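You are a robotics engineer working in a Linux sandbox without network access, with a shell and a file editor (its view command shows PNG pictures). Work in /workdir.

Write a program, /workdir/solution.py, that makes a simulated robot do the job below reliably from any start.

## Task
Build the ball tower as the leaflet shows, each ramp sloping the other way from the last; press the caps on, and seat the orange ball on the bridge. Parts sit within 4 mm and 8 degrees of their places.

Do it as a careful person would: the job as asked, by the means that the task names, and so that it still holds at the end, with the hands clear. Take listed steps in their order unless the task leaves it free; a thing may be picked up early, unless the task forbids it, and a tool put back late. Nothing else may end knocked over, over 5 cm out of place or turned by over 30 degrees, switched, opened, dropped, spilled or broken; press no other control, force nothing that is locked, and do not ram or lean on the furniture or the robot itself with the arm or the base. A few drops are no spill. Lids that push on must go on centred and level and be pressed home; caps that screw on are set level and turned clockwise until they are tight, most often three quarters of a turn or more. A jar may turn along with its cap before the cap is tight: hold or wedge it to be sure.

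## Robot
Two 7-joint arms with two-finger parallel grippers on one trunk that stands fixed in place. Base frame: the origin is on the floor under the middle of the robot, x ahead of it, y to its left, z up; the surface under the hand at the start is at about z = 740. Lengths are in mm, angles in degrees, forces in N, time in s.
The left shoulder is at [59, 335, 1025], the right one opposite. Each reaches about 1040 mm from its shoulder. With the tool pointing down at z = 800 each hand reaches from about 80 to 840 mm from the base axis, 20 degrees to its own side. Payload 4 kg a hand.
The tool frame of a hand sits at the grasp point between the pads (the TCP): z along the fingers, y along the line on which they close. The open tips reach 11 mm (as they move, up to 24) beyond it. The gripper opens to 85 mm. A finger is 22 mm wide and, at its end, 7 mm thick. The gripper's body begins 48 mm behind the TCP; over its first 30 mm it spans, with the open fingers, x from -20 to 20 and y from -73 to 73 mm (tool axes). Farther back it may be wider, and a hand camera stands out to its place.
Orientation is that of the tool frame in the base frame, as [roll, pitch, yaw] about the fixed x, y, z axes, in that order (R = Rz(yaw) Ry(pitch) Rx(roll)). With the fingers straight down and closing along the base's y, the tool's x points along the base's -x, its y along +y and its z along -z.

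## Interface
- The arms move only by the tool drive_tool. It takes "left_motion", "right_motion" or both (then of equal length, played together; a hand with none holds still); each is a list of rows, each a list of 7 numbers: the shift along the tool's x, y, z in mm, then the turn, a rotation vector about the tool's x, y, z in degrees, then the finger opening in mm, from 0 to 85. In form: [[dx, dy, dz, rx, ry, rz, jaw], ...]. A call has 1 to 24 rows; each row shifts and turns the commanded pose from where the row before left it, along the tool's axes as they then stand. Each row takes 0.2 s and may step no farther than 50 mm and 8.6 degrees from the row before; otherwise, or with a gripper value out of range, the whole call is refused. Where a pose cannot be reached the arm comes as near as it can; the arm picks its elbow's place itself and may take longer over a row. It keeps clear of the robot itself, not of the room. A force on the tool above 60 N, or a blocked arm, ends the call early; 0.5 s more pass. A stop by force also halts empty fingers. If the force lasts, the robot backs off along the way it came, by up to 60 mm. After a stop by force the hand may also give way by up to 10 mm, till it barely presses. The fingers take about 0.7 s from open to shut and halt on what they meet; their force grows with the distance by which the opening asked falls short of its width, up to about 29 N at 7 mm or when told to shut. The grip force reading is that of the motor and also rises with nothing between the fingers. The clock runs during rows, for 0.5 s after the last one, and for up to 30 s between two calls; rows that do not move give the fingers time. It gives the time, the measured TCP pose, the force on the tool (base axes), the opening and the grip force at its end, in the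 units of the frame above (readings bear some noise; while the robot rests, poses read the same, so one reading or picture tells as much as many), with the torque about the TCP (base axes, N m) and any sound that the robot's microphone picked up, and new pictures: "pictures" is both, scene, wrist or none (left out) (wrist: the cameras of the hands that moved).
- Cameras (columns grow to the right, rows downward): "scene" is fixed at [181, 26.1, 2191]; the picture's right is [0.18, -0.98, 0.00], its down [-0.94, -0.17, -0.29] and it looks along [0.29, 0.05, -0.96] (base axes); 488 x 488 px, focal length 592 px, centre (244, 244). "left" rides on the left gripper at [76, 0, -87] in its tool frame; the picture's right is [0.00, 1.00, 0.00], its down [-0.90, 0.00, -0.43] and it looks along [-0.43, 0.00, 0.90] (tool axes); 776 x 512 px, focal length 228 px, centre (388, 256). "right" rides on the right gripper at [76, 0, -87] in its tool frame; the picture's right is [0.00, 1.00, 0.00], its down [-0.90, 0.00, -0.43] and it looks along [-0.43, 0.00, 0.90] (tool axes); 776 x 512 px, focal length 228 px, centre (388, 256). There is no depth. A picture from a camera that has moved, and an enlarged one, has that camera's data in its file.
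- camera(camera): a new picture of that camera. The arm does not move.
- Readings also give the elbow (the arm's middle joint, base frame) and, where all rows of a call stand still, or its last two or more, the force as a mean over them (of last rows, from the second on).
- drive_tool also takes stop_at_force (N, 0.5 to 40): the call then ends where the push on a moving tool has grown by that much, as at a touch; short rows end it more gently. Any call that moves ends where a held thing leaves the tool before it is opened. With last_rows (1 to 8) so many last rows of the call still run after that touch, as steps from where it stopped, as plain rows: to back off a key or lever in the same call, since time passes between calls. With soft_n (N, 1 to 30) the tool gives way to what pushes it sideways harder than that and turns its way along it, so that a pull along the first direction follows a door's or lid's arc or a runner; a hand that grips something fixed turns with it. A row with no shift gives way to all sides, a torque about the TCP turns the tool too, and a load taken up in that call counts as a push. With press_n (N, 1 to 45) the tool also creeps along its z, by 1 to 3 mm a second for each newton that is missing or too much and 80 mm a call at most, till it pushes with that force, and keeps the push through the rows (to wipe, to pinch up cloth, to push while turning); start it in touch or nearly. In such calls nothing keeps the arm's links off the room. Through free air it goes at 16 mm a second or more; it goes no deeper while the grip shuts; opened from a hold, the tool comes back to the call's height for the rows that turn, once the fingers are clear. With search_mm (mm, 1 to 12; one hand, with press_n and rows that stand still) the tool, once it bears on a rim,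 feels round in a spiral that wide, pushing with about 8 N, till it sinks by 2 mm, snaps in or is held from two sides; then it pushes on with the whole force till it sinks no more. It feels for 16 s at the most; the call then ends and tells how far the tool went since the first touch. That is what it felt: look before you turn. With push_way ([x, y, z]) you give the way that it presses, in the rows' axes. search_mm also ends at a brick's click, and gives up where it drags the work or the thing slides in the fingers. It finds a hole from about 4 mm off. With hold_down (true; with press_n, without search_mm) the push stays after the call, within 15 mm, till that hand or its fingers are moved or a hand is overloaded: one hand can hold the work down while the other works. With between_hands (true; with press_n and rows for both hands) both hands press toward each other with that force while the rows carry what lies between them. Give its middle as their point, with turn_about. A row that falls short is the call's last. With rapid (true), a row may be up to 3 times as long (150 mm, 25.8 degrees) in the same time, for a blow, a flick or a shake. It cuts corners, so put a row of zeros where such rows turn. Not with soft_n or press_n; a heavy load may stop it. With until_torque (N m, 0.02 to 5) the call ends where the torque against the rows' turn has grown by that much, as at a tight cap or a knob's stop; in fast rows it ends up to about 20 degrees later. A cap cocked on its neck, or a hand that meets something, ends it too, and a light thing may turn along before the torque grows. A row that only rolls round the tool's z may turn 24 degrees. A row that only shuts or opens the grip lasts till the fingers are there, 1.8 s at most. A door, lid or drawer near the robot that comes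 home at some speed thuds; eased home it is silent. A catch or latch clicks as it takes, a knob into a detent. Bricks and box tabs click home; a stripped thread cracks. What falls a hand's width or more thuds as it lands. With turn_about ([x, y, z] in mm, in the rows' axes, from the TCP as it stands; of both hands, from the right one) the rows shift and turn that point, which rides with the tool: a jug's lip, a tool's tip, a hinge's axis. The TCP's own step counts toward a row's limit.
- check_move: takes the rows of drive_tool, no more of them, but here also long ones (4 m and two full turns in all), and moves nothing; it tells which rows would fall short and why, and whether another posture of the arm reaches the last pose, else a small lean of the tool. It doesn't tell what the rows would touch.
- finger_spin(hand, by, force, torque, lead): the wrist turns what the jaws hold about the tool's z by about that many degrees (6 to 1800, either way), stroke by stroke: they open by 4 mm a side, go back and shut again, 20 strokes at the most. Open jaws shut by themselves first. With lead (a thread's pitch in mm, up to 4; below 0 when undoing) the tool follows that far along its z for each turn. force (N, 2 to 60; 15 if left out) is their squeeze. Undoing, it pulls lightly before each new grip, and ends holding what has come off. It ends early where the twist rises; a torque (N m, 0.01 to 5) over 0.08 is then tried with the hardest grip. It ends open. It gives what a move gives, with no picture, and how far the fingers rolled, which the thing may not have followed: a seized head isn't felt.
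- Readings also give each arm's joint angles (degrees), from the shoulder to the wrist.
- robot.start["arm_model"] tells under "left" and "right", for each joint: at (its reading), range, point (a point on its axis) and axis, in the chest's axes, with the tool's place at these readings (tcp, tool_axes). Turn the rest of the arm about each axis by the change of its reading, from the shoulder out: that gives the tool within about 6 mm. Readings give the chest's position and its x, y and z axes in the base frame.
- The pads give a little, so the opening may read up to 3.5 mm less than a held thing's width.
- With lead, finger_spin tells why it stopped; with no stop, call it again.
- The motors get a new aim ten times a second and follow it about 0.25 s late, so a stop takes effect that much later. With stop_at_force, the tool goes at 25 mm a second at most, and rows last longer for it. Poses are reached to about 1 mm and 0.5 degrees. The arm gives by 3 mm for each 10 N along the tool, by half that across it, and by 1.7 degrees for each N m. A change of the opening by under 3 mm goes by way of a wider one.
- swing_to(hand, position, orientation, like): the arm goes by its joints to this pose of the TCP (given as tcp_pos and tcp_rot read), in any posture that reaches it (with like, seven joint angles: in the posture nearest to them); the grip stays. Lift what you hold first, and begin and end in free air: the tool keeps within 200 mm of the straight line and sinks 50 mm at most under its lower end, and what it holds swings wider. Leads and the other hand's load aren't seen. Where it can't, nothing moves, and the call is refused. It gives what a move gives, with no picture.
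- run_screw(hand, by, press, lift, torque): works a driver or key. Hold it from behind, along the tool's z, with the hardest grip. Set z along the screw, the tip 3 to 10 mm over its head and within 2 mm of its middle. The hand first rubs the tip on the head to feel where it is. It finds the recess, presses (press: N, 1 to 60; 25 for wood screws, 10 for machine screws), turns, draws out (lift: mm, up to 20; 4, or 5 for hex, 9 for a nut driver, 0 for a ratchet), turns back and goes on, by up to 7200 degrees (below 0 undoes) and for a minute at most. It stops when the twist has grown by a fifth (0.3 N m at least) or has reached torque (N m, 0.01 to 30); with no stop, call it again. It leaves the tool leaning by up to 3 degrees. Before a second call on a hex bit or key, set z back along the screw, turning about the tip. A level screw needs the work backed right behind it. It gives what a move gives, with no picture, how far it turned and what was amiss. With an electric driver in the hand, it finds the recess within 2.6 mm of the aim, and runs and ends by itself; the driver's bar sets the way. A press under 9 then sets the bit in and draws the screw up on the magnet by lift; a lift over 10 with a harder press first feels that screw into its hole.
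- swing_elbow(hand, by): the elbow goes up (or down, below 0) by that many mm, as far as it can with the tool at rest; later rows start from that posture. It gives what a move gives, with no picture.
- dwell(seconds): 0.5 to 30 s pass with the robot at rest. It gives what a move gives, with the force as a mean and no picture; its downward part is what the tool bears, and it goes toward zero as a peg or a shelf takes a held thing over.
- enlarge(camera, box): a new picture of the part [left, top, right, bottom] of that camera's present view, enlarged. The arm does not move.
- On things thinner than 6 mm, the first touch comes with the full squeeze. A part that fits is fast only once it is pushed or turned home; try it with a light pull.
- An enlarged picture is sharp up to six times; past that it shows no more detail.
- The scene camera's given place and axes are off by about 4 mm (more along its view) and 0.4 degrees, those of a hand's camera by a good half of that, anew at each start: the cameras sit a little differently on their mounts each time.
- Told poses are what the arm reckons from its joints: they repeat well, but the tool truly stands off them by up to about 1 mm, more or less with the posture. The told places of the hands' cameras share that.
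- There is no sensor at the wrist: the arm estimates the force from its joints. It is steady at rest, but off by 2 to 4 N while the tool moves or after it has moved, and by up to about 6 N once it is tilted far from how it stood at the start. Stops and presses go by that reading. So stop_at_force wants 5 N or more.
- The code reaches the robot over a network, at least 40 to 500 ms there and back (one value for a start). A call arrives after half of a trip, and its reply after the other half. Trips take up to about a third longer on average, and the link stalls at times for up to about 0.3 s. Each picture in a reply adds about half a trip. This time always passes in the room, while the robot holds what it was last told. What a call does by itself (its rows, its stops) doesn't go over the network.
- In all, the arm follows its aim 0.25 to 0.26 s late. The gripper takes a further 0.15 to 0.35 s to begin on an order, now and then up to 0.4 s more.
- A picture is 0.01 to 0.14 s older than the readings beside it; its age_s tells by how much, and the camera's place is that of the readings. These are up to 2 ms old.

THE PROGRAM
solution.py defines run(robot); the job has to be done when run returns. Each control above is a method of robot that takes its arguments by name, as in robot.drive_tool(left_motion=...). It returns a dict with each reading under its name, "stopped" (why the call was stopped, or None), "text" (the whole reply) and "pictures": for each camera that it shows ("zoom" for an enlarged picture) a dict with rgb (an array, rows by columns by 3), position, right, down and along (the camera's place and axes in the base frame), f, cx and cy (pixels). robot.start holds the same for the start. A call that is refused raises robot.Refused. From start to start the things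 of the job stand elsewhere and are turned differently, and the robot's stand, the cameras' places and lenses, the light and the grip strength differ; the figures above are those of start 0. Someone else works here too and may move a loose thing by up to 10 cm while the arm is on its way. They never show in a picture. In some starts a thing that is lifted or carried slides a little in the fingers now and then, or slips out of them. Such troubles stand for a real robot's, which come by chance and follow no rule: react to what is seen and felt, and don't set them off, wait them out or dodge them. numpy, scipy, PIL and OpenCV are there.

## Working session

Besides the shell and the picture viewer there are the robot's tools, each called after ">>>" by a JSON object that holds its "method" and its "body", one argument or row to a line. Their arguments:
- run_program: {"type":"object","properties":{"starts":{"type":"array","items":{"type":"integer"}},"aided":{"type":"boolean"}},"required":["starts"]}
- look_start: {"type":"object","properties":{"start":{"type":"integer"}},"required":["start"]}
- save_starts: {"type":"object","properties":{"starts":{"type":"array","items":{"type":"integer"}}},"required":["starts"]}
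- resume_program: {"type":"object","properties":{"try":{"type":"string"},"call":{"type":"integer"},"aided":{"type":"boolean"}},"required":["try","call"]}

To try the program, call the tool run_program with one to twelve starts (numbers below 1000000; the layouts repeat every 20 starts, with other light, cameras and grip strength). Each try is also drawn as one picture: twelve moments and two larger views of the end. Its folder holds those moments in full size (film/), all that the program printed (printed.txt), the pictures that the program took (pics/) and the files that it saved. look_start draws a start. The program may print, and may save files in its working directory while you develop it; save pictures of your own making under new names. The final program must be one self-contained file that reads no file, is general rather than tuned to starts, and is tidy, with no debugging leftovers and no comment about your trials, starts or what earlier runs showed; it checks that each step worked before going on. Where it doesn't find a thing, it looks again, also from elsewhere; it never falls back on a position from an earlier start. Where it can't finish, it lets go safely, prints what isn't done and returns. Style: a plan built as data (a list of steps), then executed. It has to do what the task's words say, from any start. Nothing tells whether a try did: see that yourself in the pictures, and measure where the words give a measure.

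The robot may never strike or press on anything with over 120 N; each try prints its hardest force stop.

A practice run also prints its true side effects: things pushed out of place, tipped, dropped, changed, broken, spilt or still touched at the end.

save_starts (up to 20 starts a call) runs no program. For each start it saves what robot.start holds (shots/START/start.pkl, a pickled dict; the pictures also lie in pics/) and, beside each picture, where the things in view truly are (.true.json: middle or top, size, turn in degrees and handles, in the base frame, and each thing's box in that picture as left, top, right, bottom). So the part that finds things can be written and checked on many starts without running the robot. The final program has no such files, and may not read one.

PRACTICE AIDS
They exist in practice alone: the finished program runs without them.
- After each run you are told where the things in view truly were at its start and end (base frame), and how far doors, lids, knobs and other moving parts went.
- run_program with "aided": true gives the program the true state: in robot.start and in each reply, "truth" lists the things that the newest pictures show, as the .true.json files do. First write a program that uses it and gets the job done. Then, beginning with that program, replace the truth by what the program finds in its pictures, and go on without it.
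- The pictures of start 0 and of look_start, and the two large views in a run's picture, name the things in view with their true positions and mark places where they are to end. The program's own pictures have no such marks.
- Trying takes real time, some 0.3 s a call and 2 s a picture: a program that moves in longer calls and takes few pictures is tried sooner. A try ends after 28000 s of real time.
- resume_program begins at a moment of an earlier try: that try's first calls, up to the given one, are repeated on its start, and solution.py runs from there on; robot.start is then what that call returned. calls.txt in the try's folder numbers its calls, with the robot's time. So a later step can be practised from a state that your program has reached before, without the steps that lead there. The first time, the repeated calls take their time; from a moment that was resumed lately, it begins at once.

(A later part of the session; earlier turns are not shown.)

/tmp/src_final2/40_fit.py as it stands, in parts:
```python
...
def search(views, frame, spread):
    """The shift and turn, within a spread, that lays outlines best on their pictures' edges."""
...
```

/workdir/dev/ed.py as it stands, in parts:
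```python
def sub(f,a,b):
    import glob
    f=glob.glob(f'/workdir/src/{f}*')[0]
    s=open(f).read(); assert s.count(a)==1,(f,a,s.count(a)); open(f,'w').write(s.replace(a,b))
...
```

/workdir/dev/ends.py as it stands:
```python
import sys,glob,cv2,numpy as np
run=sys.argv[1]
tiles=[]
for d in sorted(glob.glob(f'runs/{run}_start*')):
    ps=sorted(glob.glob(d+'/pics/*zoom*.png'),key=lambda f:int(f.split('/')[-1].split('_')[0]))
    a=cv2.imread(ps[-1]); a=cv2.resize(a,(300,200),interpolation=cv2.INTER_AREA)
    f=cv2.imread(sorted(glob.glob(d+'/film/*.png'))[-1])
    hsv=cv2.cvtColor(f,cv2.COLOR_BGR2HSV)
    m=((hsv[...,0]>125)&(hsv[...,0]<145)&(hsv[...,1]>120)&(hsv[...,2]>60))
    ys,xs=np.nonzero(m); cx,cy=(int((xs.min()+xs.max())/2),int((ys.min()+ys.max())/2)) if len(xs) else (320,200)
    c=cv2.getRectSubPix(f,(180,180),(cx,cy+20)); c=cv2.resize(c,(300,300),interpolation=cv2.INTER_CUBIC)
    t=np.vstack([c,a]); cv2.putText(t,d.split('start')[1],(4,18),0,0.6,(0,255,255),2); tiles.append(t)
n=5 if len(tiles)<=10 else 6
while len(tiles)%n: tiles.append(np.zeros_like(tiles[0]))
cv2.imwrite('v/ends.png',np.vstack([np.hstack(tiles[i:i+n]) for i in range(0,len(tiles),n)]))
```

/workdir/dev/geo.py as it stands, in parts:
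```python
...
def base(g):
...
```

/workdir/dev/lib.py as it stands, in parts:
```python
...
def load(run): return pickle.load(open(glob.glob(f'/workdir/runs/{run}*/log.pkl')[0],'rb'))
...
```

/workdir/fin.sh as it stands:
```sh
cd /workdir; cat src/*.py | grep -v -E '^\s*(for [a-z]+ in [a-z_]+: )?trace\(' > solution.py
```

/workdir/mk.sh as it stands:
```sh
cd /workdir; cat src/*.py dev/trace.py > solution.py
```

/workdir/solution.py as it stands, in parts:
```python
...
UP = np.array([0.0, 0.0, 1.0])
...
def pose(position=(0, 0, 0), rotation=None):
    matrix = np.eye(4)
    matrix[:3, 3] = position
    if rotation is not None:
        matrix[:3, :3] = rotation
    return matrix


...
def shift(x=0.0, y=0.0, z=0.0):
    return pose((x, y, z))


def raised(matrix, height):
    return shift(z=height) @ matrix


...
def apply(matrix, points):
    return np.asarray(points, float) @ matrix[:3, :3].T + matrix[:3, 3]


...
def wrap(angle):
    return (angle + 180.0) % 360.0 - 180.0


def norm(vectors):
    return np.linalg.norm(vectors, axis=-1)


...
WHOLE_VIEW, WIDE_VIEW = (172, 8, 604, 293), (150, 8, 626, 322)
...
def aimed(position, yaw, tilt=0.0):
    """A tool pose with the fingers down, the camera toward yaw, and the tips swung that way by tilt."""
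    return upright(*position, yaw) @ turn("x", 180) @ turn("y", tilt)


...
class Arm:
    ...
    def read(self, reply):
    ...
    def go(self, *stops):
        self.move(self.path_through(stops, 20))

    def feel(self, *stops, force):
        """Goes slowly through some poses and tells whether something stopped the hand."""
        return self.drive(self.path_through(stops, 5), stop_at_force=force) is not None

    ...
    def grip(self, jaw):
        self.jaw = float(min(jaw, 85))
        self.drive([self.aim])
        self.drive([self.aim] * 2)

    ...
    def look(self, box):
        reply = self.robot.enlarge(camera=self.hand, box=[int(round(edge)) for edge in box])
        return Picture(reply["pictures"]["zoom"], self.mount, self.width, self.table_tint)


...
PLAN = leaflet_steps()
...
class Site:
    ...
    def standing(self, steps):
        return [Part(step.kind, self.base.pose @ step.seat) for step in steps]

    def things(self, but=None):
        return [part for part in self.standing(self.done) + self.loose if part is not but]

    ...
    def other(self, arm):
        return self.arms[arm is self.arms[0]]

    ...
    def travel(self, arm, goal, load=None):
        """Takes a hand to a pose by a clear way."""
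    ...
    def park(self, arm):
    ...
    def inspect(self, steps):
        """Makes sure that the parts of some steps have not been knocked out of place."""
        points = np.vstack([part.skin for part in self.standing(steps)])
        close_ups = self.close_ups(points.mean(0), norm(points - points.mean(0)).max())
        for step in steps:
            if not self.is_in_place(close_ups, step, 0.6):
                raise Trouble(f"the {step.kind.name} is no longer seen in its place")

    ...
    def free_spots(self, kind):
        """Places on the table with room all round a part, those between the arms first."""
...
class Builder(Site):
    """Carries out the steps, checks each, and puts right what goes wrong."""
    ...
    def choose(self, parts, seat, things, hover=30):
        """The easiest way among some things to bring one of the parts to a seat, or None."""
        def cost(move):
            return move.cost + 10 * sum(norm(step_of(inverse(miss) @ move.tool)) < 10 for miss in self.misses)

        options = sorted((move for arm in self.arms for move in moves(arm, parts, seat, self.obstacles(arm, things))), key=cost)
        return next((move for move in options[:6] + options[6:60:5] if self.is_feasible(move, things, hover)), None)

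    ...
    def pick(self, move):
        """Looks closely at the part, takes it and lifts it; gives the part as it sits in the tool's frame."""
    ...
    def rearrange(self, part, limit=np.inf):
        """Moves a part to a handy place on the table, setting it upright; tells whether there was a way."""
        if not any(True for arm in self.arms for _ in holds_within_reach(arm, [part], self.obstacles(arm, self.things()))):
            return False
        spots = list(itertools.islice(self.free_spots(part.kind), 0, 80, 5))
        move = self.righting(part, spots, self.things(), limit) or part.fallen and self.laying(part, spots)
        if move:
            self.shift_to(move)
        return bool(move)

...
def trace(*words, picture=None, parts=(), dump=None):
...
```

```bash
cd /workdir; for s in 61200 79210 403 411; do echo == $s; grep -E "audit|TROUBLE|STEP (0|14)|effort" runs/041_start$s/trace.txt | cut -c1-200; tail -6 runs/041_start$s/trace.txt | cut -c1-170; done; python3 dev/ends.py 041
```

```text
== 61200
 120 c35 effort ramp [ 508.2 -185.2  758.8] 6.095174155645122 
 130 c35 STEP 0 ramp right [ 508.2 -185.2] cost 4.8 [-88.3  -0.    0. ] [90.  0.  0.] 38.0 45.0  [ 5.  -0.  29.3] 
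 190 c51 effort ramp [419.2 426.3 759. ] 5.00644296302687 
 209 c51 effort blue pillar [ 664.8 -141.7  759.9] 2.3126987067131255 
 212 c51 effort blue pillar [ 755.8 -130.9  759.8] 2.3490139454877648 
 218 c51 effort red pillar [378.1  10.7 752.9] 3.7888009952309445 
 222 c51 effort red pillar [ 400.  -156.6  752.8] 3.757470790933519 
 232 c51 effort red pillar [702.7 -73.6 752.7] 6.940259374760044 
 262 c51 STEP 0 red pillar right [702.7 -73.6] cost 4.5 [ -0. -15.   0.] [  0. -15.  -0.] 28.0 39.0  [-3.1  0.  29.7] 
 321 c65 effort cap [695.8 188.1 750.1] 7.881052833735852 
 336 c65 STEP 0 cap left [695.8 188.1] cost 3.8 [-30.  -0.   0.] [-30.   0.  -0.] 30.0 37.0  [ 0.   0.  27.3] 
 380 c80 effort cap [754.7 344.5 749.8] 6.07351588724405 
 510 c80 effort ball [747.2 240.2 749.1] 6.451205656917177 
 854 c161 audit 2 catch pad 0.92 [-0.2  0.5 -0.5 -0.1 -0.1 -0.5] 
 854 c161 audit 2 run-out 0.83 [ 0.3 -0.3 -0.7  0.4 -0.3  0.1] 
1306 c349 audit 2 catch pad 0.90 [-0.4  0.7 -0.5  0.   0.  -0.5] 
1306 c349 audit 2 run-out 0.79 [ 0.5 -0.4 -0.3  0.2 -0.   0. ] 
1465 c387 STEP 14 ball left [747.2 240.2] cost 6.5 [-30. -15.   0.] [-29.8 -15.    0. ] 28.0 24.0  [-1.   0.6 30.7] 
1478 c389 pick ball [-1.3 -0.4 -0.1] match 1.00 [p64]
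1485 c393 width 18.6 
1493 c396 held [-0.1 -0.4 -0.6 -0.   0.   0. ] 0.97 
1493 c396 seat [ 0.2 -0.4 -0.8] 0.88 [p65]
1499 c397 down [-0.4  0.8  0.2 -0.1  0.   0.2] [-0.7 -0.6  4.1] 18.6 
1508 c401 placed [-0.3  0.3 -2.8  0.   0.   0. ] off 2.8 1.00 [p66]
== 79210
 102 c34 effort bridge [648.9 306.9 756.8] 5.386888668750621 
 109 c34 STEP 0 bridge left [648.9 306.9] cost 5.0 [-91.5   0.   -0. ] [-90.   0.   0.] 34.0 45.0  [ 0.  -0.  27.3] 
 155 c48 effort ramp [ 456.7 -338.3  759.1] 5.884334392624947 
 159 c48 STEP 0 ramp right [ 456.7 -338.3] cost 9.9 [-88.9 -45.   -0. ] [ 90. -45.   0.] 38.0 45.0  [-4.4  0.  29.9] 
 203 c64 effort ramp [ 557.3 -306.4  759.1] 5.766563215752997 
 224 c64 effort blue pillar [396.9   6.4 760.5] 1.4021212275505852 
 231 c64 effort blue pillar [ 368.1 -179.1  760.1] 2.773613267137686 
 240 c64 effort blue pillar [ 632.2 -203.3  760.3] 1.7914065014738865 
 244 c64 effort blue pillar [ 797.  -234.2  759.8] 3.6539871809159092 
 249 c64 effort red pillar [ 719.3 -236.4  753.1] 5.118511031137549 
 271 c64 STEP 0 red pillar right [ 719.3 -236.4] cost 3.3 [45. -0.  0.] [45.  0. -0.] 32.0 39.0  [ 0.   0.  27.7] 
 332 c79 effort red pillar [ 675.7 -269.2  753.1] 5.215226277219899 
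 385 c79 STEP 0 red pillar right [ 675.7 -269.2] cost 4.7 [30. -0.  0.] [30.  0. -0.] 32.0 39.0  [ 0.   0.  27.7] 
 430 c93 effort red pillar [ 621.8 -284.3  753.2] 5.366688086853344 
 447 c93 STEP 0 red pillar right [ 621.8 -284.3] cost 2.9 [30.  0.  0.] [30.  0. -0.] 32.0 39.0  [ 0.  -0.  27.7] 
 483 c107 effort cap [671.8 -21.  750.1] 8.809493548806994 
 507 c107 STEP 0 cap right [671.8 -21. ] cost 4.9 [30. -0. -0.] [30.  0. -0.] 30.0 37.0  [-0.   0.  27.3] 
 602 c160 TROUBLE the right arm stopped: stopped in row 14 (right hand): the held thing left the tool; the commanded pose is now the measured one 
 623 c177 audit base [ 0.1 -0.4  0. ] 0.91 
 635 c177 audit 2 run-out 0.89 [-0.5 -0.4 -0.2  0.6  0.1  0.4] 
 635 c177 audit 2 catch pad 0.90 [ 0.6 -0.3 -0.8 -0.1 -0.   0.2] 
 637 c177 effort bridge [415.3 278.2 757. ] 3.4607157736616356 
 639 c177 effort ramp [ 557.  -306.4  758.9] 4.648838511298379 
 643 c177 effort blue pillar [396.7   6.6 760.2] 1.402230258976695 
 645 c177 effort blue pillar [ 368.1 -179.2  760.1] 2.775436271291824 
 650 c177 effort blue pillar [ 632.  -203.   760.2] 2.6657370492222676 
 652 c177 effort blue pillar [ 796.8 -234.   759.8] 3.6538437405615762 
 656 c177 effort red pillar [379.4  69.1 753.2] 3.7130300450172737 
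 660 c177 effort red pillar [414.6 -70.8 753. ] 3.498366748967227 
 764 c225 audit 2 catch pad 0.93 [ 0.6  0.1 -1.7 -0.1 -0.1  0.2] 
 764 c225 audit 2 run-out 0.91 [-0.1 -0.7 -1.5  0.3  0.1  0.5] 
1178 c407 audit 2 catch pad 0.95 [ 0.6  0.  -2.  -0.1 -0.   0.2] 
1178 c407 audit 2 run-out 0.94 [-0.3 -0.7 -1.5  0.4 -0.1  0.4] 
1305 c447 STEP 14 ball left [836.8 278. ] cost 9.3 [-30. -30.   0.] [-28.3 -30.    0. ] 24.0 24.0  [-4.   2.3 30.8] 
1309 c449 pick ball [ 0.2 -0.5 -0. ] match 1.00 [p77]
1313 c453 width 18.9 
1320 c456 held [-1.4  0.1  2.7  0.   0.  -0. ] 1.00 
1320 c456 seat [ 0.3 -1.2 -0.7] 0.92 [p78]
1324 c457 down [-0.7  0.1 -0.2 -0.1 -0.2  0. ] [2.3 0.4 2.9] 18.9 
1331 c461 placed [ 0.3 -0.2 -1.9  0.  -0.   0. ] off 1.9 1.00 [p79]
== 403
 114 c34 effort ramp [ 572.1 -400.4  759.4] 4.004264405486813 
 117 c34 effort ramp [ 513.4 -374.4  759.1] 4.804219368336367 
 120 c34 effort blue pillar [ 374.7 -339.1  760.2] 3.6124048650917597 
 124 c34 effort blue pillar [ 438.6 -263.1  760.3] 1.9642388538743496 
 128 c34 effort blue pillar [ 670.5 -396.5  760.2] 1.3824066621485576 
 131 c34 effort red pillar [ 688.3 -220.8  753.2] 5.12459657676023 
 306 c34 effort red pillar [ 744.6 -204.4  753.1] 4.59333448687751 
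 309 c34 effort cap [742.2 -82.2 750.2] 6.006677051788392 
 441 c34 effort cap [ 392.2 -109.9  750. ] 5.4099479900821255 
 784 c116 audit 2 catch pad 0.93 [ 0.4 -0.1 -0.9  0.  -0.2  0.1] 
 784 c116 audit 2 run-out 0.89 [-0.9  0.2 -0.6  0.3 -0.  -0. ] 
1229 c300 audit 2 catch pad 0.93 [ 0.3 -0.  -0.7 -0.  -0.1  0.1] 
1229 c300 audit 2 run-out 0.90 [-0.8 -0.1 -0.7 -0.  -0.1 -0.2] 
1347 c338 STEP 14 ball left [782.1 306.5] cost 8.8 [-30. -30.   0.] [-30.1 -30.    0. ] 24.0 24.0  [-4.   2.3 30.8] 
1356 c341 pick ball [-1.5 -0.7 -0.3] match 1.00 [p58]
1364 c345 width 18.8 
1375 c349 held [-0.2  0.   0.9  0.   0.  -0. ] 1.00 
1375 c349 seat [ 0.2  0.  -0.5] 0.91 [p59]
1382 c350 down [ 1.4  0.2 -0.4 -0.3  0.2 -0.1] [-1.9  0.3  3.7] 18.8 
1391 c354 placed [ 0.4 -0.3 -3.3 -0.   0.   0. ] off 3.4 1.00 [p60]
== 411
 109 c34 effort bridge [718.4 488.  756.6] 4.914485415602126 
 111 c34 effort ramp [588.2 480.9 759. ] 4.83838398458626 
 113 c34 effort blue pillar [763.9 159.1 760.4] 3.000430747515804 
 117 c34 effort red pillar [ 401.8 -112.5  753. ] 3.9307567970148405 
 128 c34 effort cap [732.7 277.1 750.2] inf 
 139 c34 STEP 0 cap left [732.7 277.1] cost 4.2 [-15.   0.   0.] [-15.   0.  -0.] 30.0 37.0  [ 0.   0.  27.3] 
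 190 c48 effort cap [710.  325.9 750.2] 6.803815434309354 
 372 c48 effort ball [768.1 209.8 749.1] inf 
 393 c48 STEP 0 ball left [768.1 209.8] cost 5.5 [  0. -15.   0.] [ 45. -15.  -0.] 24.0 35.0  [-1.1  0.  30.7] 
 595 c140 audit 2 catch pad 0.89 [ 0.1  0.2 -1.6  0.  -0.1  0. ] 
 595 c140 audit 2 run-out 0.86 [-0.1  0.4 -2.1  0.4 -0.2  0.1] 
 998 c325 audit 2 catch pad 0.89 [ 0.   0.7 -1.2  0.2 -0.1  0.1] 
 998 c325 audit 2 run-out 0.82 [-0.6 -0.3 -0.1  0.1 -0.  -0.2] 
1112 c363 STEP 14 ball left [380.1 116. ] cost 7.7 [ 45. -15.  -0.] [ -1.6 -15.    0. ] 24.0 24.0  [-1.1  0.  30.7] 
1120 c365 pick ball [ 0.3 -0.2 -0.3] match 1.00 [p62]
1125 c369 width 18.8 
1131 c372 held [-0.1  0.   0.1  0.   0.  -0. ] 1.00 
1131 c372 seat [ 0.1  0.2 -1. ] 0.94 [p63]
1135 c373 down [-0.2  0.   0.8 -0.2 -0.1  0.2] [0.1 0.4 1.5] 18.8 
1142 c377 placed [-0.6 -0.3 -3.   0.   0.   0. ] off 3.1 1.00 [p64]
```

```bash
cd /workdir; cat > dev/knock.py <<'E'


# practice harness: knocks the run-out before the first ramp
class _Enough(Exception): pass
_carry = Builder.carry_out
_K = dict(done=False, late=False, ramps=0)
def _knock(self):
    step = PLAN[2]; part, = self.standing([step])
    arm = min(self.arms, key=lambda a: norm(part.middle - a.shoulder))
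    self.park(self.other(arm)); arm.jaw = 0.0
    way = part.pose[:3, 1] * np.sign(part.pose[:3, 1] @ (self.base.pose[:3, 1]))
    at = apply(part.pose, (10, 0, 40)) - way * 34
    yaw = min((wrap(part.heading + k * 90) for k in (1, 3)), key=abs)
    top = aimed(at + 70 * UP, yaw)
    arm.jaw = 1.0
    self.travel(arm, top); arm.go(aimed(at, yaw)); arm.feel(aimed(at + way * 46, yaw), force=25); arm.go(raised(arm.aim, 70))
    arm.grip(60)
    trace('KNOCKED', picture=arm.look(WHOLE_VIEW))
def _carry2(self, step):
    index = PLAN.index(step)
    if index == 5 and not _K['done']:
        _K['done'] = True; _K['late'] = self.base.pose[1, 3] < 50
        _knock(self)
        if _K['late']:
            inspect, self.inspect = self.inspect, lambda steps: None
            _carry(self, step); self.inspect = inspect
            return
    _carry(self, step)
    if index == 8 and _K['late']:
        _K['late'] = False; self.inspect(PLAN[5].over)
    elif index == 6 and not _K['late']:
        raise _Enough('enough')
Builder.carry_out = _carry2
E
sh mk.sh; cat dev/knock.py >> solution.py; python3 - <<'E'
import pickle,glob,json
for s in (61200,79210,403,411):
    L=pickle.load(open(f'/workdir/runs/041_start{s}/truth.pkl','rb'))
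    for n,t,r in L[::-1]:
        if t:
            print(s,[(x['name'],x.get('middle')) for x in t if any(k in x['name'] for k in('ball','bridge','cap'))]); break
E
grep -h "truly\|base" /dev/null; python3 - <<'E'
import json,glob
for s in range(300,320):
    f=glob.glob(f'/workdir/shots/{s}/pics/*scene*.true.json')
    if f:
        j=json.load(open(f[0])); j=j if isinstance(j,list) else j.get('things',j)
        print(s,[(x.get('middle'),x.get('turn')) for x in j if 'base' in x['name']],end='; ')
E
```

```text
61200 []
79210 []
403 []
411 []
300 [(None, None)]; 301 [(None, None)]; 302 [(None, None)]; 303 [(None, None)]; 304 [(None, None)]; 305 [(None, None)]; 306 [(None, None)]; 307 [(None, None)]; 308 [(None, None)]; 309 [(None, None)]; 310 [(None, None)]; 311 [(None, None)]; 312 [(None, None)]; 313 [(None, None)]; 314 [(None, None)]; 315 [(None, None)]; 316 [(None, None)]; 317 [(None, None)]; 318 [(None, None)]; 319 [(None, None)]; 
```

```bash
cd /workdir; python3 - <<'E'
import json,glob,pickle
f=glob.glob(f'/workdir/shots/300/pics/*scene*.true.json'); j=json.load(open(f[0])); print(str(j)[:500])
L=pickle.load(open(f'/workdir/runs/041_start403/truth.pkl','rb'))
for n,t,r in L[::-1]:
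    if t: print(str(t)[:900]); break
E
```

```text
{'time_s': 0.0, 'things': [{'name': 'tower base', 'centre': [557.0, 115.0, 755.0], 'size': [290.0, 154.0, 30.0], 'yaw': -90.0, 'tilt': 0, 'foot_top_z': [740.0, 770.0], 'box': [206, 233, 304, 299]}, {'name': 'run-out', 'centre': [684.0, 91.0, 754.0], 'size': [122.0, 29.0, 28.0], 'yaw': -98.0, 'tilt': 0, 'foot_top_z': [740.0, 768.0], 'box': [231, 208, 281, 229]}, {'name': 'catch pad', 'centre': [418.0, 192.0, 749.0], 'size': [56.0, 56.0, 18.0], 'yaw': -82.0, 'tilt': 0, 'foot_top_z': [740.0, 758.0]
[{'name': 'tower base', 'centre': [557.0, -85.0, 755.0], 'size': [290.0, 154.0, 30.0], 'yaw': -90.0, 'tilt': 0, 'foot_top_z': [740.0, 770.0]}, {'name': 'run-out', 'centre': [577.0, -47.0, 774.0], 'size': [122.0, 29.0, 28.0], 'yaw': 58.0, 'tilt': 0, 'foot_top_z': [760.0, 788.0]}, {'name': 'catch pad', 'centre': [530.0, -123.0, 769.0], 'size': [56.0, 56.0, 18.0], 'yaw': -122.0, 'tilt': 0, 'foot_top_z': [760.0, 778.0]}, {'name': 'yellow pillar', 'centre': [602.0, -200.0, 784.0], 'size': [23.0, 23.0, 48.0], 'yaw': 5.0, 'tilt': 0, 'foot_top_z': [760.0, 808.0]}, {'name': 'yellow pillar', 'centre': [602.0, 30.0, 784.0], 'size': [23.0, 23.0, 48.0], 'yaw': -166.0, 'tilt': 0, 'foot_top_z': [760.0, 808.0]}, {'name': 'tower ramp', 'centre': [603.0, -85.0, 861.0], 'size': [260.0, 29.0, 38.0], 'yaw': 90.0, 'tilt': 0, 'foot_top_z': [842.0, 880.0]}, {'name': 'blue pillar', 'centre': [602.0, -200.0, 963.
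```

```bash
cd /workdir; python3 - <<'E'
import pickle
import numpy as np
for s in (61200,79210,403,411):
    L=pickle.load(open(f'/workdir/runs/041_start{s}/truth.pkl','rb')); last={}
    for n,t,r in L:
        for x in t:
            if any(k in x['name'] for k in('ball','bridge')): last[x['name']]=(n,x['centre'],x['foot_top_z'])
    print(s,last)
E
```

```text
61200 {}
79210 {}
403 {}
411 {}
```

>>> {"method": "run_program", "body": {
  "starts": [420,423],
  "aided": true
}}

```text
start 420: the program ran to its end; ended at 724 s after 251 calls; force stops 0; side effects: none; picture: runs/042_start420/film.png
truly, at the start (base frame, mm): tower base middle [557.0, 115.0, 755.0], turned -90.0 degrees; run-out middle [684.0, 91.0, 754.0], turned -98.0 degrees; catch pad middle [418.0, 192.0, 749.0], turned -82.0 degrees; yellow pillar middle [435.0, -31.0, 764.0], turned -87.0 degrees; yellow pillar middle [730.0, -214.0, 764.0], turned 157.0 degrees; tower ramp middle [418.0, 427.0, 759.0], turned 56.0 degrees; blue pillar middle [713.0, -360.0, 760.0], turned 102.0 degrees; red pillar middle [376.0, 11.0, 753.0], turned 123.0 degrees; tower ramp middle [507.0, -184.0, 759.0], turned -88.0 degrees; blue pillar middle [664.0, -141.0, 760.0], turned 32.0 degrees; red pillar middle [825.0, -244.0, 753.0], turned -25.0 degrees; tower ramp middle [550.0, 455.0, 759.0], turned -89.0 degrees; blue pillar middle [755.0, -130.0, 760.0], turned 99.0 degrees; red pillar middle [399.0, -156.0, 753.0], turned 159.0 degrees; tower ramp middle [588.0, -215.0, 759.0], turned -86.0 degrees; blue pillar middle [681.0, -217.0, 760.0], turned -69.0 degrees
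truly, at the end (base frame, mm): tower base middle [580.0, 102.0, 755.0], turned -96.0 degrees; run-out middle [603.0, 138.0, 774.0], turned 52.0 degrees; catch pad middle [548.0, 67.0, 769.0], turned -127.0 degrees; yellow pillar middle [635.0, 212.0, 784.0], turned -108.0 degrees; yellow pillar middle [613.0, -17.0, 784.0], turned 152.0 degrees; tower ramp middle [310.0, -246.0, 759.0], turned 90.0 degrees; blue pillar middle [713.0, -360.0, 760.0], turned 102.0 degrees; red pillar middle [376.0, 11.0, 753.0], turned 123.0 degrees; tower ramp middle [310.0, 69.0, 759.0], turned 90.0 degrees; blue pillar middle [635.0, 212.0, 832.0], turned 41.0 degrees; red pillar middle [825.0, -244.0, 753.0], turned -25.0 degrees; tower ramp middle [624.0, 97.0, 817.0], turned -95.0 degrees; blue pillar middle [755.0, -130.0, 760.0], turned 99.0 degrees; red pillar middle [399.0, -156.0, 753.0], turned 159.0 degrees; tower ramp middle [484.0, -211.0, 759.0], turned 90.0 degrees; blue pillar middle [681.0, -217.0, 760.0], turned -69.0 degrees
Setback: the catch pad is not where it was.
Setback: the catch pad is no longer seen in its place.

    self.carry_out(step)
    ~~~~~~~~~~~~~~^^^^^^
  File "solution.py", line 2154, in _carry2
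    raise _Enough('enough')
<run_path>._Enough: enough

start 423: the program ran to its end; ended at 1037 s after 433 calls; force stops 0; side effects: none; picture: runs/042_start423/film.png
truly, at the start (base frame, mm): tower base middle [557.0, -85.0, 755.0], turned -90.0 degrees; run-out middle [681.0, -15.0, 754.0], turned -86.0 degrees; catch pad middle [796.0, -369.0, 749.0], turned 148.0 degrees; yellow pillar middle [631.0, -377.0, 764.0], turned 5.0 degrees; yellow pillar middle [647.0, -335.0, 764.0], turned 164.0 degrees; tower ramp middle [351.0, 76.0, 759.0], turned 111.0 degrees; blue pillar middle [374.0, -339.0, 760.0], turned -107.0 degrees; red pillar middle [743.0, -204.0, 753.0], turned 152.0 degrees; tower ramp middle [513.0, -374.0, 759.0], turned -96.0 degrees; blue pillar middle [726.0, -434.0, 760.0], turned 177.0 degrees; red pillar middle [649.0, -503.0, 753.0], turned 136.0 degrees; tower ramp middle [554.0, 270.0, 759.0], turned -73.0 degrees; blue pillar middle [438.0, -263.0, 760.0], turned 135.0 degrees; red pillar middle [687.0, -220.0, 753.0], turned 28.0 degrees; tower ramp middle [572.0, -400.0, 759.0], turned 90.0 degrees; blue pillar middle [670.0, -396.0, 760.0], turned -1.0 degrees
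truly, at the end (base frame, mm): tower base middle [579.0, -97.0, 755.0], turned -95.0 degrees; run-out middle [602.0, -61.0, 774.0], turned 52.0 degrees; catch pad middle [548.0, -132.0, 769.0], turned -127.0 degrees; yellow pillar middle [613.0, -216.0, 784.0], turned 1.0 degrees; yellow pillar middle [634.0, 13.0, 784.0], turned -171.0 degrees; tower ramp middle [624.0, -102.0, 861.0], turned 85.0 degrees; blue pillar middle [614.0, -216.0, 963.0], turned -113.0 degrees; red pillar middle [634.0, 13.0, 970.0], turned 132.0 degrees; tower ramp middle [624.0, -102.0, 817.0], turned -95.0 degrees; blue pillar middle [634.0, 13.0, 919.0], turned -174.0 degrees; red pillar middle [613.0, -216.0, 839.0], turned 146.0 degrees; tower ramp middle [624.0, -101.0, 948.0], turned 85.0 degrees; blue pillar middle [634.0, 13.0, 832.0], turned 146.0 degrees; tower ramp middle [624.0, -102.0, 904.0], turned -95.0 degrees; blue pillar middle [613.0, -216.0, 875.0], turned 9.0 degrees; red pillar middle [614.0, -216.0, 926.0], turned 48.0 degrees
Setback: the seat of the blue pillar is not where it was.
The tower stands, with its caps on and the ball on the bridge.
```

```bash
cd /workdir; for s in 420 423; do echo == $s; grep -E "audit|TROUBLE|STEP|KNOCK|effort|stock|seat " runs/042_start$s/trace.txt | cut -c1-130 | awk -v s=$s 's==420 || /audit|TROUBLE|KNOCK|effort|STEP 0/'; tail -1 runs/042_start$s/trace.txt | cut -c1-100; done
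```

```text
== 420
  78 c35 stock 21 1 
  80 c35 effort ramp [ 508.3 -184.2  758.6] 6.080060888307917 
  86 c35 STEP 0 ramp right [ 508.3 -184.2] cost 4.8 [-88.3  -0.    0. ] [90.  0.  0.] 38.0 45.0  [ 5.  -0.  29.3] 
 130 c51 effort ramp [418.3 426.9 758.4] 5.146824518326453 
 143 c51 effort ramp [ 588.8 -215.2  758.7] 7.302502977923729 
 147 c51 STEP 0 ramp right [ 588.8 -215.2] cost 5.0 [-86.3  -0.    0. ] [90.  0.  0.] 38.0 45.0  [ 5.   0.  29.3] 
 192 c67 effort blue pillar [ 756.1 -130.3  759.8] 2.2739754998624644 
 195 c67 effort blue pillar [ 665.  -141.1  759.8] 2.3063095697910097 
 198 c67 effort red pillar [ 399.8 -155.5  752.7] 3.8257113224716113 
 202 c67 effort red pillar [377.8  11.8 752.8] 3.8230395598501223 
 206 c67 effort red pillar [702.8 -73.2 752.8] 6.470391538623682 
 221 c67 STEP 0 red pillar right [702.8 -73.2] cost 4.4 [ -0. -15.   0.] [  0. -15.  -0.] 28.0 39.0  [-3.1  0.  29.7] 
 260 c81 effort cap [753.9 342.4 749.9] 5.976180264596198 
 358 c81 effort cap [694.5 186.8 750. ] 7.833395947497866 
 369 c81 STEP 0 cap left [694.5 186.8] cost 3.8 [-30.  -0.   0.] [-30.   0.  -0.] 26.0 37.0  [ 0.   0.  27.3] 
 418 c96 effort ball [746.2 238.6 749. ] 6.49588046572121 
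 589 c96 STEP 2 catch pad right [417.8 191.9] cost 3.2 [97.7 -0.   0. ] [57.8  0.  -0. ] 61.0 72.0  [ 0.   0.  27.7] 
 618 c99 TROUBLE the catch pad is not where it was 
 645 c116 audit base [0.8 0.3 0. ] 0.83 
 658 c116 stock 21 1 
 661 c116 effort ramp [ 485.1 -211.3  758.7] 4.39009551715028 
 662 c116 effort ramp [418.1 427.2 758.2] 5.210064042454309 
 665 c116 STEP 0 ramp left [418.1 427.2] cost 5.6 [-123.9    0.    -0. ] [-90.   0.   0.] 38.0 45.0  [ 5.  -0.  29.3] 
 708 c131 effort blue pillar [ 664.9 -141.1  759.9] 2.306181569665564 
 710 c131 effort blue pillar [ 756.2 -130.2  759.8] 2.274465341566027 
 714 c131 effort red pillar [414.4  68.3 753. ] 3.816878485722586 
 716 c131 effort red pillar [ 399.9 -155.5  752.7] 3.819377006140382 
 720 c131 effort red pillar [377.5  11.6 752.8] 3.820031452192792 
 722 c131 effort cap [753.9 342.6 749.8] 6.052464467381627 
 825 c131 effort cap [382.7 -70.7 749.8] 6.06668013866566 
1080 c131 effort ball [746.2 238.7 749.1] 6.466283265477222 
1285 c131 STEP 2 catch pad right [382.1 248.7] cost 3.4 [93.1 -0.  -0. ] [57.8  0.  -0. ] 61.0 72.0  [ 0.   0.  27.7] 
1329 c141 seat [ 0.2  0.8 -0.2] 0.86 [p19]
1340 c146 STEP 2 run-out left [684.  91.] cost 4.9 [-97.2   0.    0. ] [57.8  0.  -0. ] 38.0 45.0  [ 4.   0.  32.3] 
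1369 c157 seat [-0.1  0.1  0.2] 0.93 [p22]
1388 c162 STEP 3 yellow pillar left [436.2 -30.8] cost 1.8 [-60.   0.  -0.] [-75.2  -0.    0. ] 39.0 39.0  [-0.   0.  38.7] 
1413 c171 seat [-0.6  0.2 -0. ] 1.00 [p25]
1425 c176 STEP 3 yellow pillar right [ 730.8 -214.5] cost 2.3 [15. -0. -0.] [14.8 -0.   0. ] 39.0 39.0  [ 0.   0.  38.7] 
1448 c186 seat [ 0.8  0.9 -0.6] 0.94 [p28]
1479 c199 KNOCKED [p30]
1484 c199 STEP 4 ramp left [550.6 454.6] cost 4.1 [-88.8   0.    0. ] [-90.2  -0.    0. ] 38.0 45.0  [ 5.   0.  29.3] 
1508 c208 seat [ 3.5 -6.7  0.1] 0.16 [p32]
1508 c208 seat [ 22.3 -17.7   0.2] 0.93 [p33]
1530 c219 audit 2 catch pad 0.21 [-1.8  5.4  0.3 -0.  -0.1 -2.3] 
1530 c219 TROUBLE the catch pad is no longer seen in its place 
1559 c236 audit base [ 7.8 -5.8  0. ] 0.26 
1570 c236 stock 16 6 
1571 c236 audit 4 ramp 0.82 [ 0.7 -0.7  0.9  0.7  0.5 -0. ] 
1571 c236 audit 2 run-out 0.77 [ 0.8 -0.1 -0.9  0.  -0.1 -0.7] 
1571 c236 audit 2 catch pad 0.82 [-0.3 -0.6 -1.3  0.  -0.1 -0.4] 
1574 c236 effort ramp [ 485.  -211.5  758.7] 4.573527146933987 
1577 c236 effort blue pillar [ 664.8 -141.1  759.9] 2.334675654221393 
1579 c236 effort blue pillar [ 755.9 -130.3  759.9] 2.2951564444938906 
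1581 c236 effort blue pillar [ 682.3 -216.8  759.8] 2.327301978307613 
1584 c236 effort red pillar [ 399.8 -155.6  752.7] 4.1087557505404275 
1588 c236 effort red pillar [414.3  68.2 753. ] 4.046802881427014 
1590 c236 effort cap [753.7 342.2 749.9] 6.117279058824464 
1706 c236 effort cap [382.6 -70.9 749.8] 6.053426825472438 
1966 c236 effort ball [746.  238.5 749. ] 7.325240641932486 
2145 c236 STEP 5 blue pillar left [ 664.8 -141.1] cost 3.3 [-30. -15.   0.] [-20.2 -15.    0. ] 39.0 39.0  [-2.7  1.5 34.7] 
2181 c246 seat [-0.8 -0.3 -0. ] 0.91 [p42]
 
== 423
  82 c34 effort ramp [ 512.2 -374.5  759.2] 4.8060360506710555 
  83 c34 effort ramp [ 570.9 -400.9  759.2] 4.027444784120745 
  85 c34 effort blue pillar [ 373.2 -339.3  760. ] 3.608909989816739 
  89 c34 effort blue pillar [ 437.7 -263.   760.1] 1.9583127391083357 
  91 c34 effort blue pillar [ 669.4 -396.5  760. ] 1.3816826249953649 
  94 c34 effort red pillar [ 687.3 -220.6  752.8] 5.520052093288131 
 134 c34 STEP 0 red pillar right [ 687.3 -220.6] cost 4.9 [15. -0. -0.] [15.  0. -0.] 32.0 39.0  [ 0.   0.  27.7] 
 181 c49 effort red pillar [ 743.2 -204.   752.9] 4.740476062376771 
 185 c49 effort cap [ 391.3 -110.   750. ] 5.4482024640358455 
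 355 c49 effort cap [740.4 -81.9 750.1] 6.097231997209873 
 614 c116 KNOCKED [p15]
 698 c144 TROUBLE the seat of the blue pillar is not where it was 
 727 c162 audit base [ 8.4 -6.5 -0. ] 0.25 
 741 c162 audit 4 ramp 0.81 [-1.1 -0.5 -1.8 -0.   0.2  0.2] 
 741 c162 audit 2 run-out 0.66 [-0.4  1.  -1.  -0.  -0.1  0.7] 
 761 c169 audit 2 run-out 0.84 [-1.   0.1 -1.8 -0.2  0.2 -0.2] 
 761 c169 audit 2 catch pad 0.79 [-0.2 -0.4 -1.8 -0.1  0.   0.1] 
 763 c169 effort ramp [ 571.6 -401.3  759.2] 4.2979278521895665 
 765 c169 effort blue pillar [ 373.7 -339.8  760. ] 3.6668183337790308 
 768 c169 effort blue pillar [ 437.9 -263.2  759.9] 1.985501351656419 
 769 c169 effort blue pillar [ 724.8 -434.8  760. ] 1.853691584880096 
 771 c169 effort blue pillar [ 670.2 -397.6  759.9] 1.4129748073434096 
 774 c169 effort red pillar [ 380.6 -236.2  753. ] 4.107630158217978 
 778 c169 effort red pillar [ 743.7 -204.2  752.7] 5.333283121447045 
 899 c169 effort cap [741.1 -81.9 749.8] 10.291671493649547 
 908 c169 STEP 0 cap right [741.1 -81.9] cost 5.3 [  0. -15.  -0.] [-15. -15.  -0.] 30.0 37.0  [-3.1  0.  29.3] 
1107 c233 audit 2 catch pad 0.89 [ 0.4 -0.5 -2.2  0.   0.2  0. ] 
1107 c233 audit 2 run-out 0.86 [-1.2  0.4 -1.7  0.2 -0.1 -0.2] 
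1539 c378 audit 2 catch pad 0.86 [ 0.4 -0.4 -1.9 -0.   0.1  0.1] 
1539 c378 audit 2 run-out 0.87 [-1.1  0.3 -1.4  0.2 -0.1 -0.1] 
1755 c432 placed [ 0.1 -0.2 -4.2  0.   0.   0. ] off 4.2 1.00 [p75]
```

```bash
cd /workdir; python3 - <<'E'
import glob,re,numpy as np
R={}
for f in sorted(glob.glob('runs/0[2-4]*/trace.txt')):
    k=None
    for l in open(f):
        m=re.search(r'STEP (\d+) (.*?) (left|right)',l)
        if m: k=(m.group(2),int(m.group(1))>0)
        m=re.search(r'placed \[(.*?)\] off (\S+) (\S+)',l)
        if m and k and k[1]: R.setdefault(k[0],[]).append([*map(float,m.group(1).split()[:3]),float(m.group(2)),float(m.group(3))])
np.set_printoptions(precision=2,suppress=True)
for k,v in R.items():
    v=np.array(v); print(k,len(v),'mean',v.mean(0),'sd',v.std(0),'top off',np.sort(v[:,3])[-4:])
E
sed -n '/def bridge_shape/,/return/p;/def ball_shape/,/return/p' src/30_parts.py; sed -n '/def distance_to/,/return/p' src/*.py; cat dev/ed.py
```

```text
catch pad 54 mean [-0.01 -0.02 -0.48  0.89  0.97] sd [0.46 0.36 0.25 0.3  0.02] top off [1.5 1.6 1.7 1.7]
run-out 54 mean [-0.26 -0.09 -0.55  1.27  0.88] sd [0.53 0.42 0.33 0.49 0.04] top off [2.1 2.2 2.2 2.7]
yellow pillar 107 mean [-0.09  0.03 -0.83  0.96  0.99] sd [0.31 0.27 0.49 0.42 0.01] top off [1.7 1.7 1.7 2.4]
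ramp 203 mean [-0.12 -0.07 -0.7   1.76  0.93] sd [0.58 0.49 0.55 0.91 0.02] top off [3.9 4.1 4.1 9.8]
blue pillar 200 mean [-0.1  -0.01 -1.42  1.72  0.99] sd [0.72 0.68 0.67 0.71 0.01] top off [3.2 3.3 3.4 4.7]
red pillar 198 mean [-0.13 -0.04 -1.34  1.58  0.99] sd [0.59 0.58 0.57 0.54 0.01] top off [2.8 2.8 3.1 3.1]
bridge 42 mean [-0.12  0.22 -0.42  1.26  0.89] sd [0.82 0.44 0.31 0.48 0.02] top off [2.  2.1 2.3 2.5]
cap 80 mean [ 0.02  0.02 -1.25  1.49  1.  ] sd [0.59 0.5  0.58 0.54 0.01] top off [2.4 2.5 2.5 2.8]
ball 38 mean [-0.14  0.01 -2.13  2.21  1.  ] sd [0.39 0.2  0.99 0.94 0.  ] top off [3.4 3.5 3.9 4.2]
def bridge_shape():
    shape = Shape(3.5)
    add_end_blocks(shape, (14, 14))
    for side in (-1, 1):
        shape.box((-102, 102), (11.5 * side, 14.5 * side), (0, 14))
    shape.box((-45, 90), (-11.5, 11.5), (11, 14), edges=False)
    shape.lathe([(12.5, 14), (12.5, 17)], (45, 0), rings=(0, 1))
    shape.ring(6.6, 17, (45, 0))
    rims = [circle(radius, 10, z, (-58, 0)) for radius, z in ((34, 32.7), (36, 30), (12.7, 15.5))]
    for i in range(10):
        shape.solid([rim[j] for rim in rims for j in (i - 1, i)], edges=False)
    for rim in rims:
        shape.line(*rim, rim[0])
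    return shape
def ball_shape():
    shape = Shape(1.5)
    shape.ball(9.4, (0, 0, 9.4))
    return shape
    def distance_to(self, other):
        return norm(self.middle - other.middle) if self.kind.round else norm(self.skin - other.skin).max()
def sub(f,a,b):
    import glob
    f=glob.glob(f'/workdir/src/{f}*')[0]
    s=open(f).read(); assert s.count(a)==1,(f,a,s.count(a)); open(f,'w').write(s.replace(a,b))
def block(f,a,z,b):
    """replace from a up to (not including) z; z=None: to the end"""
    import glob
    f=glob.glob(f'/workdir/src/{f}*')[0]
    s=open(f).read(); assert s.count(a)==1,(f,a,s.count(a)); i=s.index(a); j=len(s) if z is None else s.index(z,i+1)
    open(f,'w').write(s[:i]+b+s[j:])
```

```bash
cd /workdir; python3 - <<'E'
exec(open('dev/ed.py').read())
sub('90','''        spots = list(itertools.islice(self.free_spots(part.kind), 0, 80, 5))
''','''        spots = list(itertools.islice(self.free_spots(part.kind), 0, 80 if limit > 7 else 20, 5))
''')
sub('90','''        """Moves a part to a handy place on the table, setting it upright; tells whether there was a way."""''',
'''        """Stands a part at a place on the table where its effort is under a limit; tells whether there was a way."""''')
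E
cat > dev/knock.py <<'E'


# practice harness: displaces the run-out before the first ramp
class _Enough(Exception): pass
_carry = Builder.carry_out
_K = dict(done=False, late=False)
def _knock(self):
    step = PLAN[2]; part, = self.standing([step])
    done = self.done; self.done = [s for s in done if s is not step]; self.loose.append(part)
    move = self.choose([part], part.pose, self.things())
    self.pick(move); arm = move.arm
    way = part.pose[:3, 1] * np.sign(part.pose[:3, 1] @ (self.base.pose[:3, 1]))
    arm.go(shift(*way * 9) @ raised(move.tool, 14)); arm.grip(50); arm.go(raised(arm.aim, 70))
    self.done = done
    trace('KNOCKED', picture=arm.look(WHOLE_VIEW))
def _carry2(self, step):
    index = PLAN.index(step)
    if index == 5 and not _K['done']:
        _K['done'] = _K['late'] = True
        _knock(self)
        self.inspect = lambda steps: None
        _carry(self, step); del self.inspect
        return
    _carry(self, step)
    if index == 7 and _K['late']:
        _K['late'] = False; self.inspect(PLAN[5].over)
    elif index == 5 and not _K['late']:
        raise _Enough('enough')
Builder.carry_out = _carry2
E
sh mk.sh; cat dev/knock.py >> solution.py
```

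```text
(no output)
```

>>> {"method": "run_program", "body": {
  "starts": [443],
  "aided": true
}}

```text
start 443: the program ran to its end; ended at 770 s after 312 calls; force stops 0; side effects: none; picture: runs/043_start443/film.png
truly, at the start (base frame, mm): tower base middle [557.0, -85.0, 755.0], turned -90.0 degrees; run-out middle [681.0, -15.0, 754.0], turned -86.0 degrees; catch pad middle [796.0, -369.0, 749.0], turned 148.0 degrees; yellow pillar middle [631.0, -377.0, 764.0], turned 5.0 degrees; yellow pillar middle [647.0, -335.0, 764.0], turned 164.0 degrees; tower ramp middle [351.0, 76.0, 759.0], turned 111.0 degrees; blue pillar middle [374.0, -339.0, 760.0], turned -107.0 degrees; red pillar middle [743.0, -204.0, 753.0], turned 152.0 degrees; tower ramp middle [513.0, -374.0, 759.0], turned -96.0 degrees; blue pillar middle [726.0, -434.0, 760.0], turned 177.0 degrees; red pillar middle [649.0, -503.0, 753.0], turned 136.0 degrees; tower ramp middle [554.0, 270.0, 759.0], turned -73.0 degrees; blue pillar middle [438.0, -263.0, 760.0], turned 135.0 degrees; red pillar middle [687.0, -220.0, 753.0], turned 28.0 degrees; tower ramp middle [572.0, -400.0, 759.0], turned 90.0 degrees; blue pillar middle [670.0, -396.0, 760.0], turned -1.0 degrees
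truly, at the end (base frame, mm): tower base middle [558.0, -85.0, 755.0], turned -90.0 degrees; run-out middle [578.0, -47.0, 774.0], turned 58.0 degrees; catch pad middle [530.0, -124.0, 769.0], turned -122.0 degrees; yellow pillar middle [603.0, -200.0, 784.0], turned 6.0 degrees; yellow pillar middle [603.0, 30.0, 784.0], turned -166.0 degrees; tower ramp middle [351.0, 76.0, 759.0], turned 111.0 degrees; blue pillar middle [374.0, -339.0, 760.0], turned -107.0 degrees; red pillar middle [743.0, -204.0, 753.0], turned 152.0 degrees; tower ramp middle [416.0, 253.0, 759.0], turned 90.0 degrees; blue pillar middle [726.0, -434.0, 760.0], turned 177.0 degrees; red pillar middle [309.0, -60.0, 753.0], turned 121.0 degrees; tower ramp middle [554.0, 270.0, 759.0], turned -73.0 degrees; blue pillar middle [438.0, -263.0, 760.0], turned 135.0 degrees; red pillar middle [415.0, -201.0, 753.0], turned 27.0 degrees; tower ramp middle [603.0, -85.0, 817.0], turned -90.0 degrees; blue pillar middle [310.0, -131.0, 760.0], turned 0.0 degrees
Setback: the run-out is no longer seen in its place.

    self.carry_out(step)
    ~~~~~~~~~~~~~~^^^^^^
  File "solution.py", line 2150, in _carry2
    raise _Enough('enough')
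<run_path>._Enough: enough
```

```bash
cd /workdir; grep -E "audit|TROUBLE|STEP|KNOCK|effort|stock|recognise" runs/043_start443/trace.txt | cut -c1-110; tail -2 runs/043_start443/trace.txt | cut -c1-80; uptime; ps aux --sort=-%cpu | head -5 | cut -c1-150
```

```text
  80 c34 stock 21 1 
  81 c34 effort ramp [ 513.6 -374.8  759.2] 4.7845114594387965 
  81 c34 effort ramp [ 572.5 -400.9  759.1] 4.013825823848278 
  83 c34 effort blue pillar [ 439.  -263.5  760.1] 1.9683686609289432 
  85 c34 effort blue pillar [ 374.8 -339.5  760.1] 3.610641389254934 
  86 c34 effort blue pillar [ 670.8 -396.7  759.9] 1.3818587691138176 
  88 c34 effort red pillar [ 688.  -220.8  752.7] 5.480674570695069 
 103 c34 STEP 0 red pillar right [ 688.  -220.8] cost 4.0 [15. -0. -0.] [15.  0. -0.] 32.0 39.0  [ 0.   0.  27
 165 c49 effort red pillar [ 744.  -204.1  752.7] 4.841779624468778 
 167 c49 effort cap [ 392.5 -110.4  750. ] 5.414934405649406 
 202 c49 effort cap [741.6 -82.1 749.8] 5.245663621995526 
 226 c49 STEP 2 catch pad right [ 796.5 -369.7] cost 9.5 [ 57.6 -30.   -0. ] [148.1 -30.    0. ] 61.0 72.0  [ 
 279 c63 STEP 2 run-out left [681.3 -15.1] cost 6.2 [-86.1 -15.    0. ] [ 58.1 -15.   -0. ] 38.0 45.0  [ 1.   
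 333 c80 STEP 3 yellow pillar right [ 647.3 -336.2] cost 1.8 [30. -0. -0.] [60.1 -0.   0. ] 39.0 39.0  [ 0.   
 379 c95 STEP 3 yellow pillar right [ 631. -378.] cost 1.4 [ 0. -0.  0.] [ 0.1 -0.   0. ] 39.0 39.0  [ 0.   0.
 441 c121 KNOCKED [p16]
 449 c121 STEP 4 ramp right [ 513.6 -374.8] cost 3.8 [83.7 -0.   0. ] [90.1  0.  -0. ] 38.0 45.0  [ 5.   0.  2
 489 c135 STEP 5 blue pillar right [ 670.8 -396.7] cost 1.8 [15. -0.  0.] [15.1 -0.   0. ] 39.0 39.0  [ 0.   0
 544 c150 STEP 5 red pillar right [ 649.1 -503.6] cost 3.8 [ 0. -0. -0.] [ 0.1 -0.   0. ] 32.0 28.0  [-0.   0.
 599 c171 audit 2 catch pad 0.93 [ 1.3  1.2 -1.   0.1 -0.1 -0.3] 
 599 c171 audit 2 run-out 0.57 [-0.9 -6.5  0.7 -0.   0.   1.9] 
 599 c171 TROUBLE the run-out is no longer seen in its place 
 630 c188 audit base [ 0.8 -0.9  0. ] 0.89 
 637 c188 stock 14 8 
 637 c188 audit 5 red pillar 0.94 [ 0.1  0.8 -0.7  0.   0.   0. ] 
 637 c188 audit 5 blue pillar 0.90 [-0.5  1.  -1.4  0.1  0.1  0. ] 
 637 c188 audit 2 run-out 0.70 [ 0.3 -6.1 -0.2  0.  -0.   1.6] 
 655 c194 audit 2 run-out 0.51 [-1.4 -6.1  0.7  0.1 -0.3  1.8] 
 655 c194 audit 2 run-out 0.51 [-1.4 -6.1  0.7  0.1 -0.3  1.8] 
 685 c201   recognise run-out [583.3 -51.6 775.9] 59 13 0.88 [p26]
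 685 c201   recognise run-out [583.3 -51.6 775.9] 59 13 0.88 [p27]
 685 c201   recognise run-out [583.3 -51.6 775.9] 59 13 0.88 [p28]
 685 c201 stock 15 7 
 685 c201 audit 2 catch pad 0.88 [ 1.   1.1 -1.4 -0.1  0.1 -0.2] 
 698 c201 STEP 0 red pillar right [ 602.8 -199.8] cost 4.6 [90.1  0.  -0. ] [75.  0.  0.] 32.0 39.0  [-0.   0.
 745 c215 STEP 0 blue pillar left [602.4  30.2] cost 1.4 [-44.9  -0.   -0. ] [-45.   0.  -0.] 39.0 39.0  [ 0. 
 786 c230 STEP 0 ramp left [602.6 -84.8] cost 6.1 [-89.9 -15.    0. ] [ 90. -15.  -0.] 38.0 45.0  [ 2.   0.  3
 826 c245 STEP 0 run-out right [585.8 -53.3] cost 3.6 [ 59.    0.3 -12.6] [90.  0.  0.] 45.0 45.0  [ 4.  -0.  
 860 c260 effort ramp [ 572.4 -401.1  759. ] 4.022877514789721 
 862 c260 effort blue pillar [ 374.8 -339.6  760.1] 3.610611284035386 
 865 c260 effort blue pillar [ 438.9 -263.5  760.1] 1.9699703447090982 
 869 c260 effort red pillar [ 415.3 -201.9  752.8] 4.066460315743214 
 873 c260 effort red pillar [ 744.1 -204.4  752.8] 4.7856717412342 
 876 c260 effort cap [ 392.7 -110.4  750. ] 5.409251107322653 
 943 c260 effort cap [741.7 -82.2 749.7] 6.313749232028771 
 962 c260 STEP 0 cap right [741.7 -82.2] cost 5.0 [ 45. -15.  -0.] [ 45. -15.  -0.] 30.0 37.0  [-2.2 -2.2 29.3
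1016 c276 STEP 2 run-out right [485.8 183.4] cost 3.5 [90.  0.  0.] [58.1  0.  -0. ] 34.0 45.0  [ 4.   0.  32.
1052 c290 STEP 4 ramp right [ 572.4 -401.1] cost 4.6 [-90.1   0.    0. ] [90.1  0.  -0. ] 38.0 45.0  [ 5.   0.
1105 c312 audit 2 catch pad 0.93 [ 1.2  1.1 -0.7  0.2 -0.  -0.1] 
1105 c312 audit 2 run-out 0.88 [-0.8 -1.5 -0.7 -0.2 -0.   0. ] 
<run_path>._Enough: enough
 
 05:39:38 up 20:52,  0 users,  load average: 0.12, 0.31, 0.43
USER       PID %CPU %MEM    VSZ   RSS TTY      STAT START   TIME COMMAND
root      9982  0.6  0.0      0     0 ?        I    Dec23   2:13 [kdamond.0]
root         1  0.3  0.3  66592 14352 ?        S<Ll Dec23   4:59 /process_api --firecracker-init --addr 0.0.0.0:2024 --max-ws-buffer-size 32768 --bloc
root        43  0.0  0.0      0     0 ?        SN   Dec23   0:17 [khugepaged]
```

```bash
cd /workdir; sh fin.sh; python3 dev/lint.py | grep -v shadows; python3 -m py_compile solution.py && grep -c "trace" solution.py; grep -n "open(\|pickle\|truth" solution.py; cp solution.py /tmp/solution_final3.py; rm -rf /tmp/src_final3; cp -r src /tmp/src_final3; wc -l solution.py; awk 'length>125' solution.py | wc -l; head -20 solution.py
```

```text
unused global run
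unused def run
0
2057 solution.py
6
"""Builds the ball tower of the leaflet with a two-armed robot.

The hand cameras find the parts: a colour search gives rough places, and the edges of each
part's solid model are then fitted to enlarged pictures. The job is a list of steps (PLAN),
each of which fetches one part, measures it in the fingers, sets it on its seat and checks it.
Lengths are in mm and angles in degrees; a pose is a 4 x 4 matrix in the robot's base frame.
"""
import itertools
from contextlib import suppress
from dataclasses import dataclass
from functools import cache, cached_property

import cv2
import numpy as np
from scipy import ndimage
from scipy.optimize import least_squares
from scipy.spatial import ConvexHull
from scipy.spatial.transform import Rotation

HANDS = ("left", "right")
```

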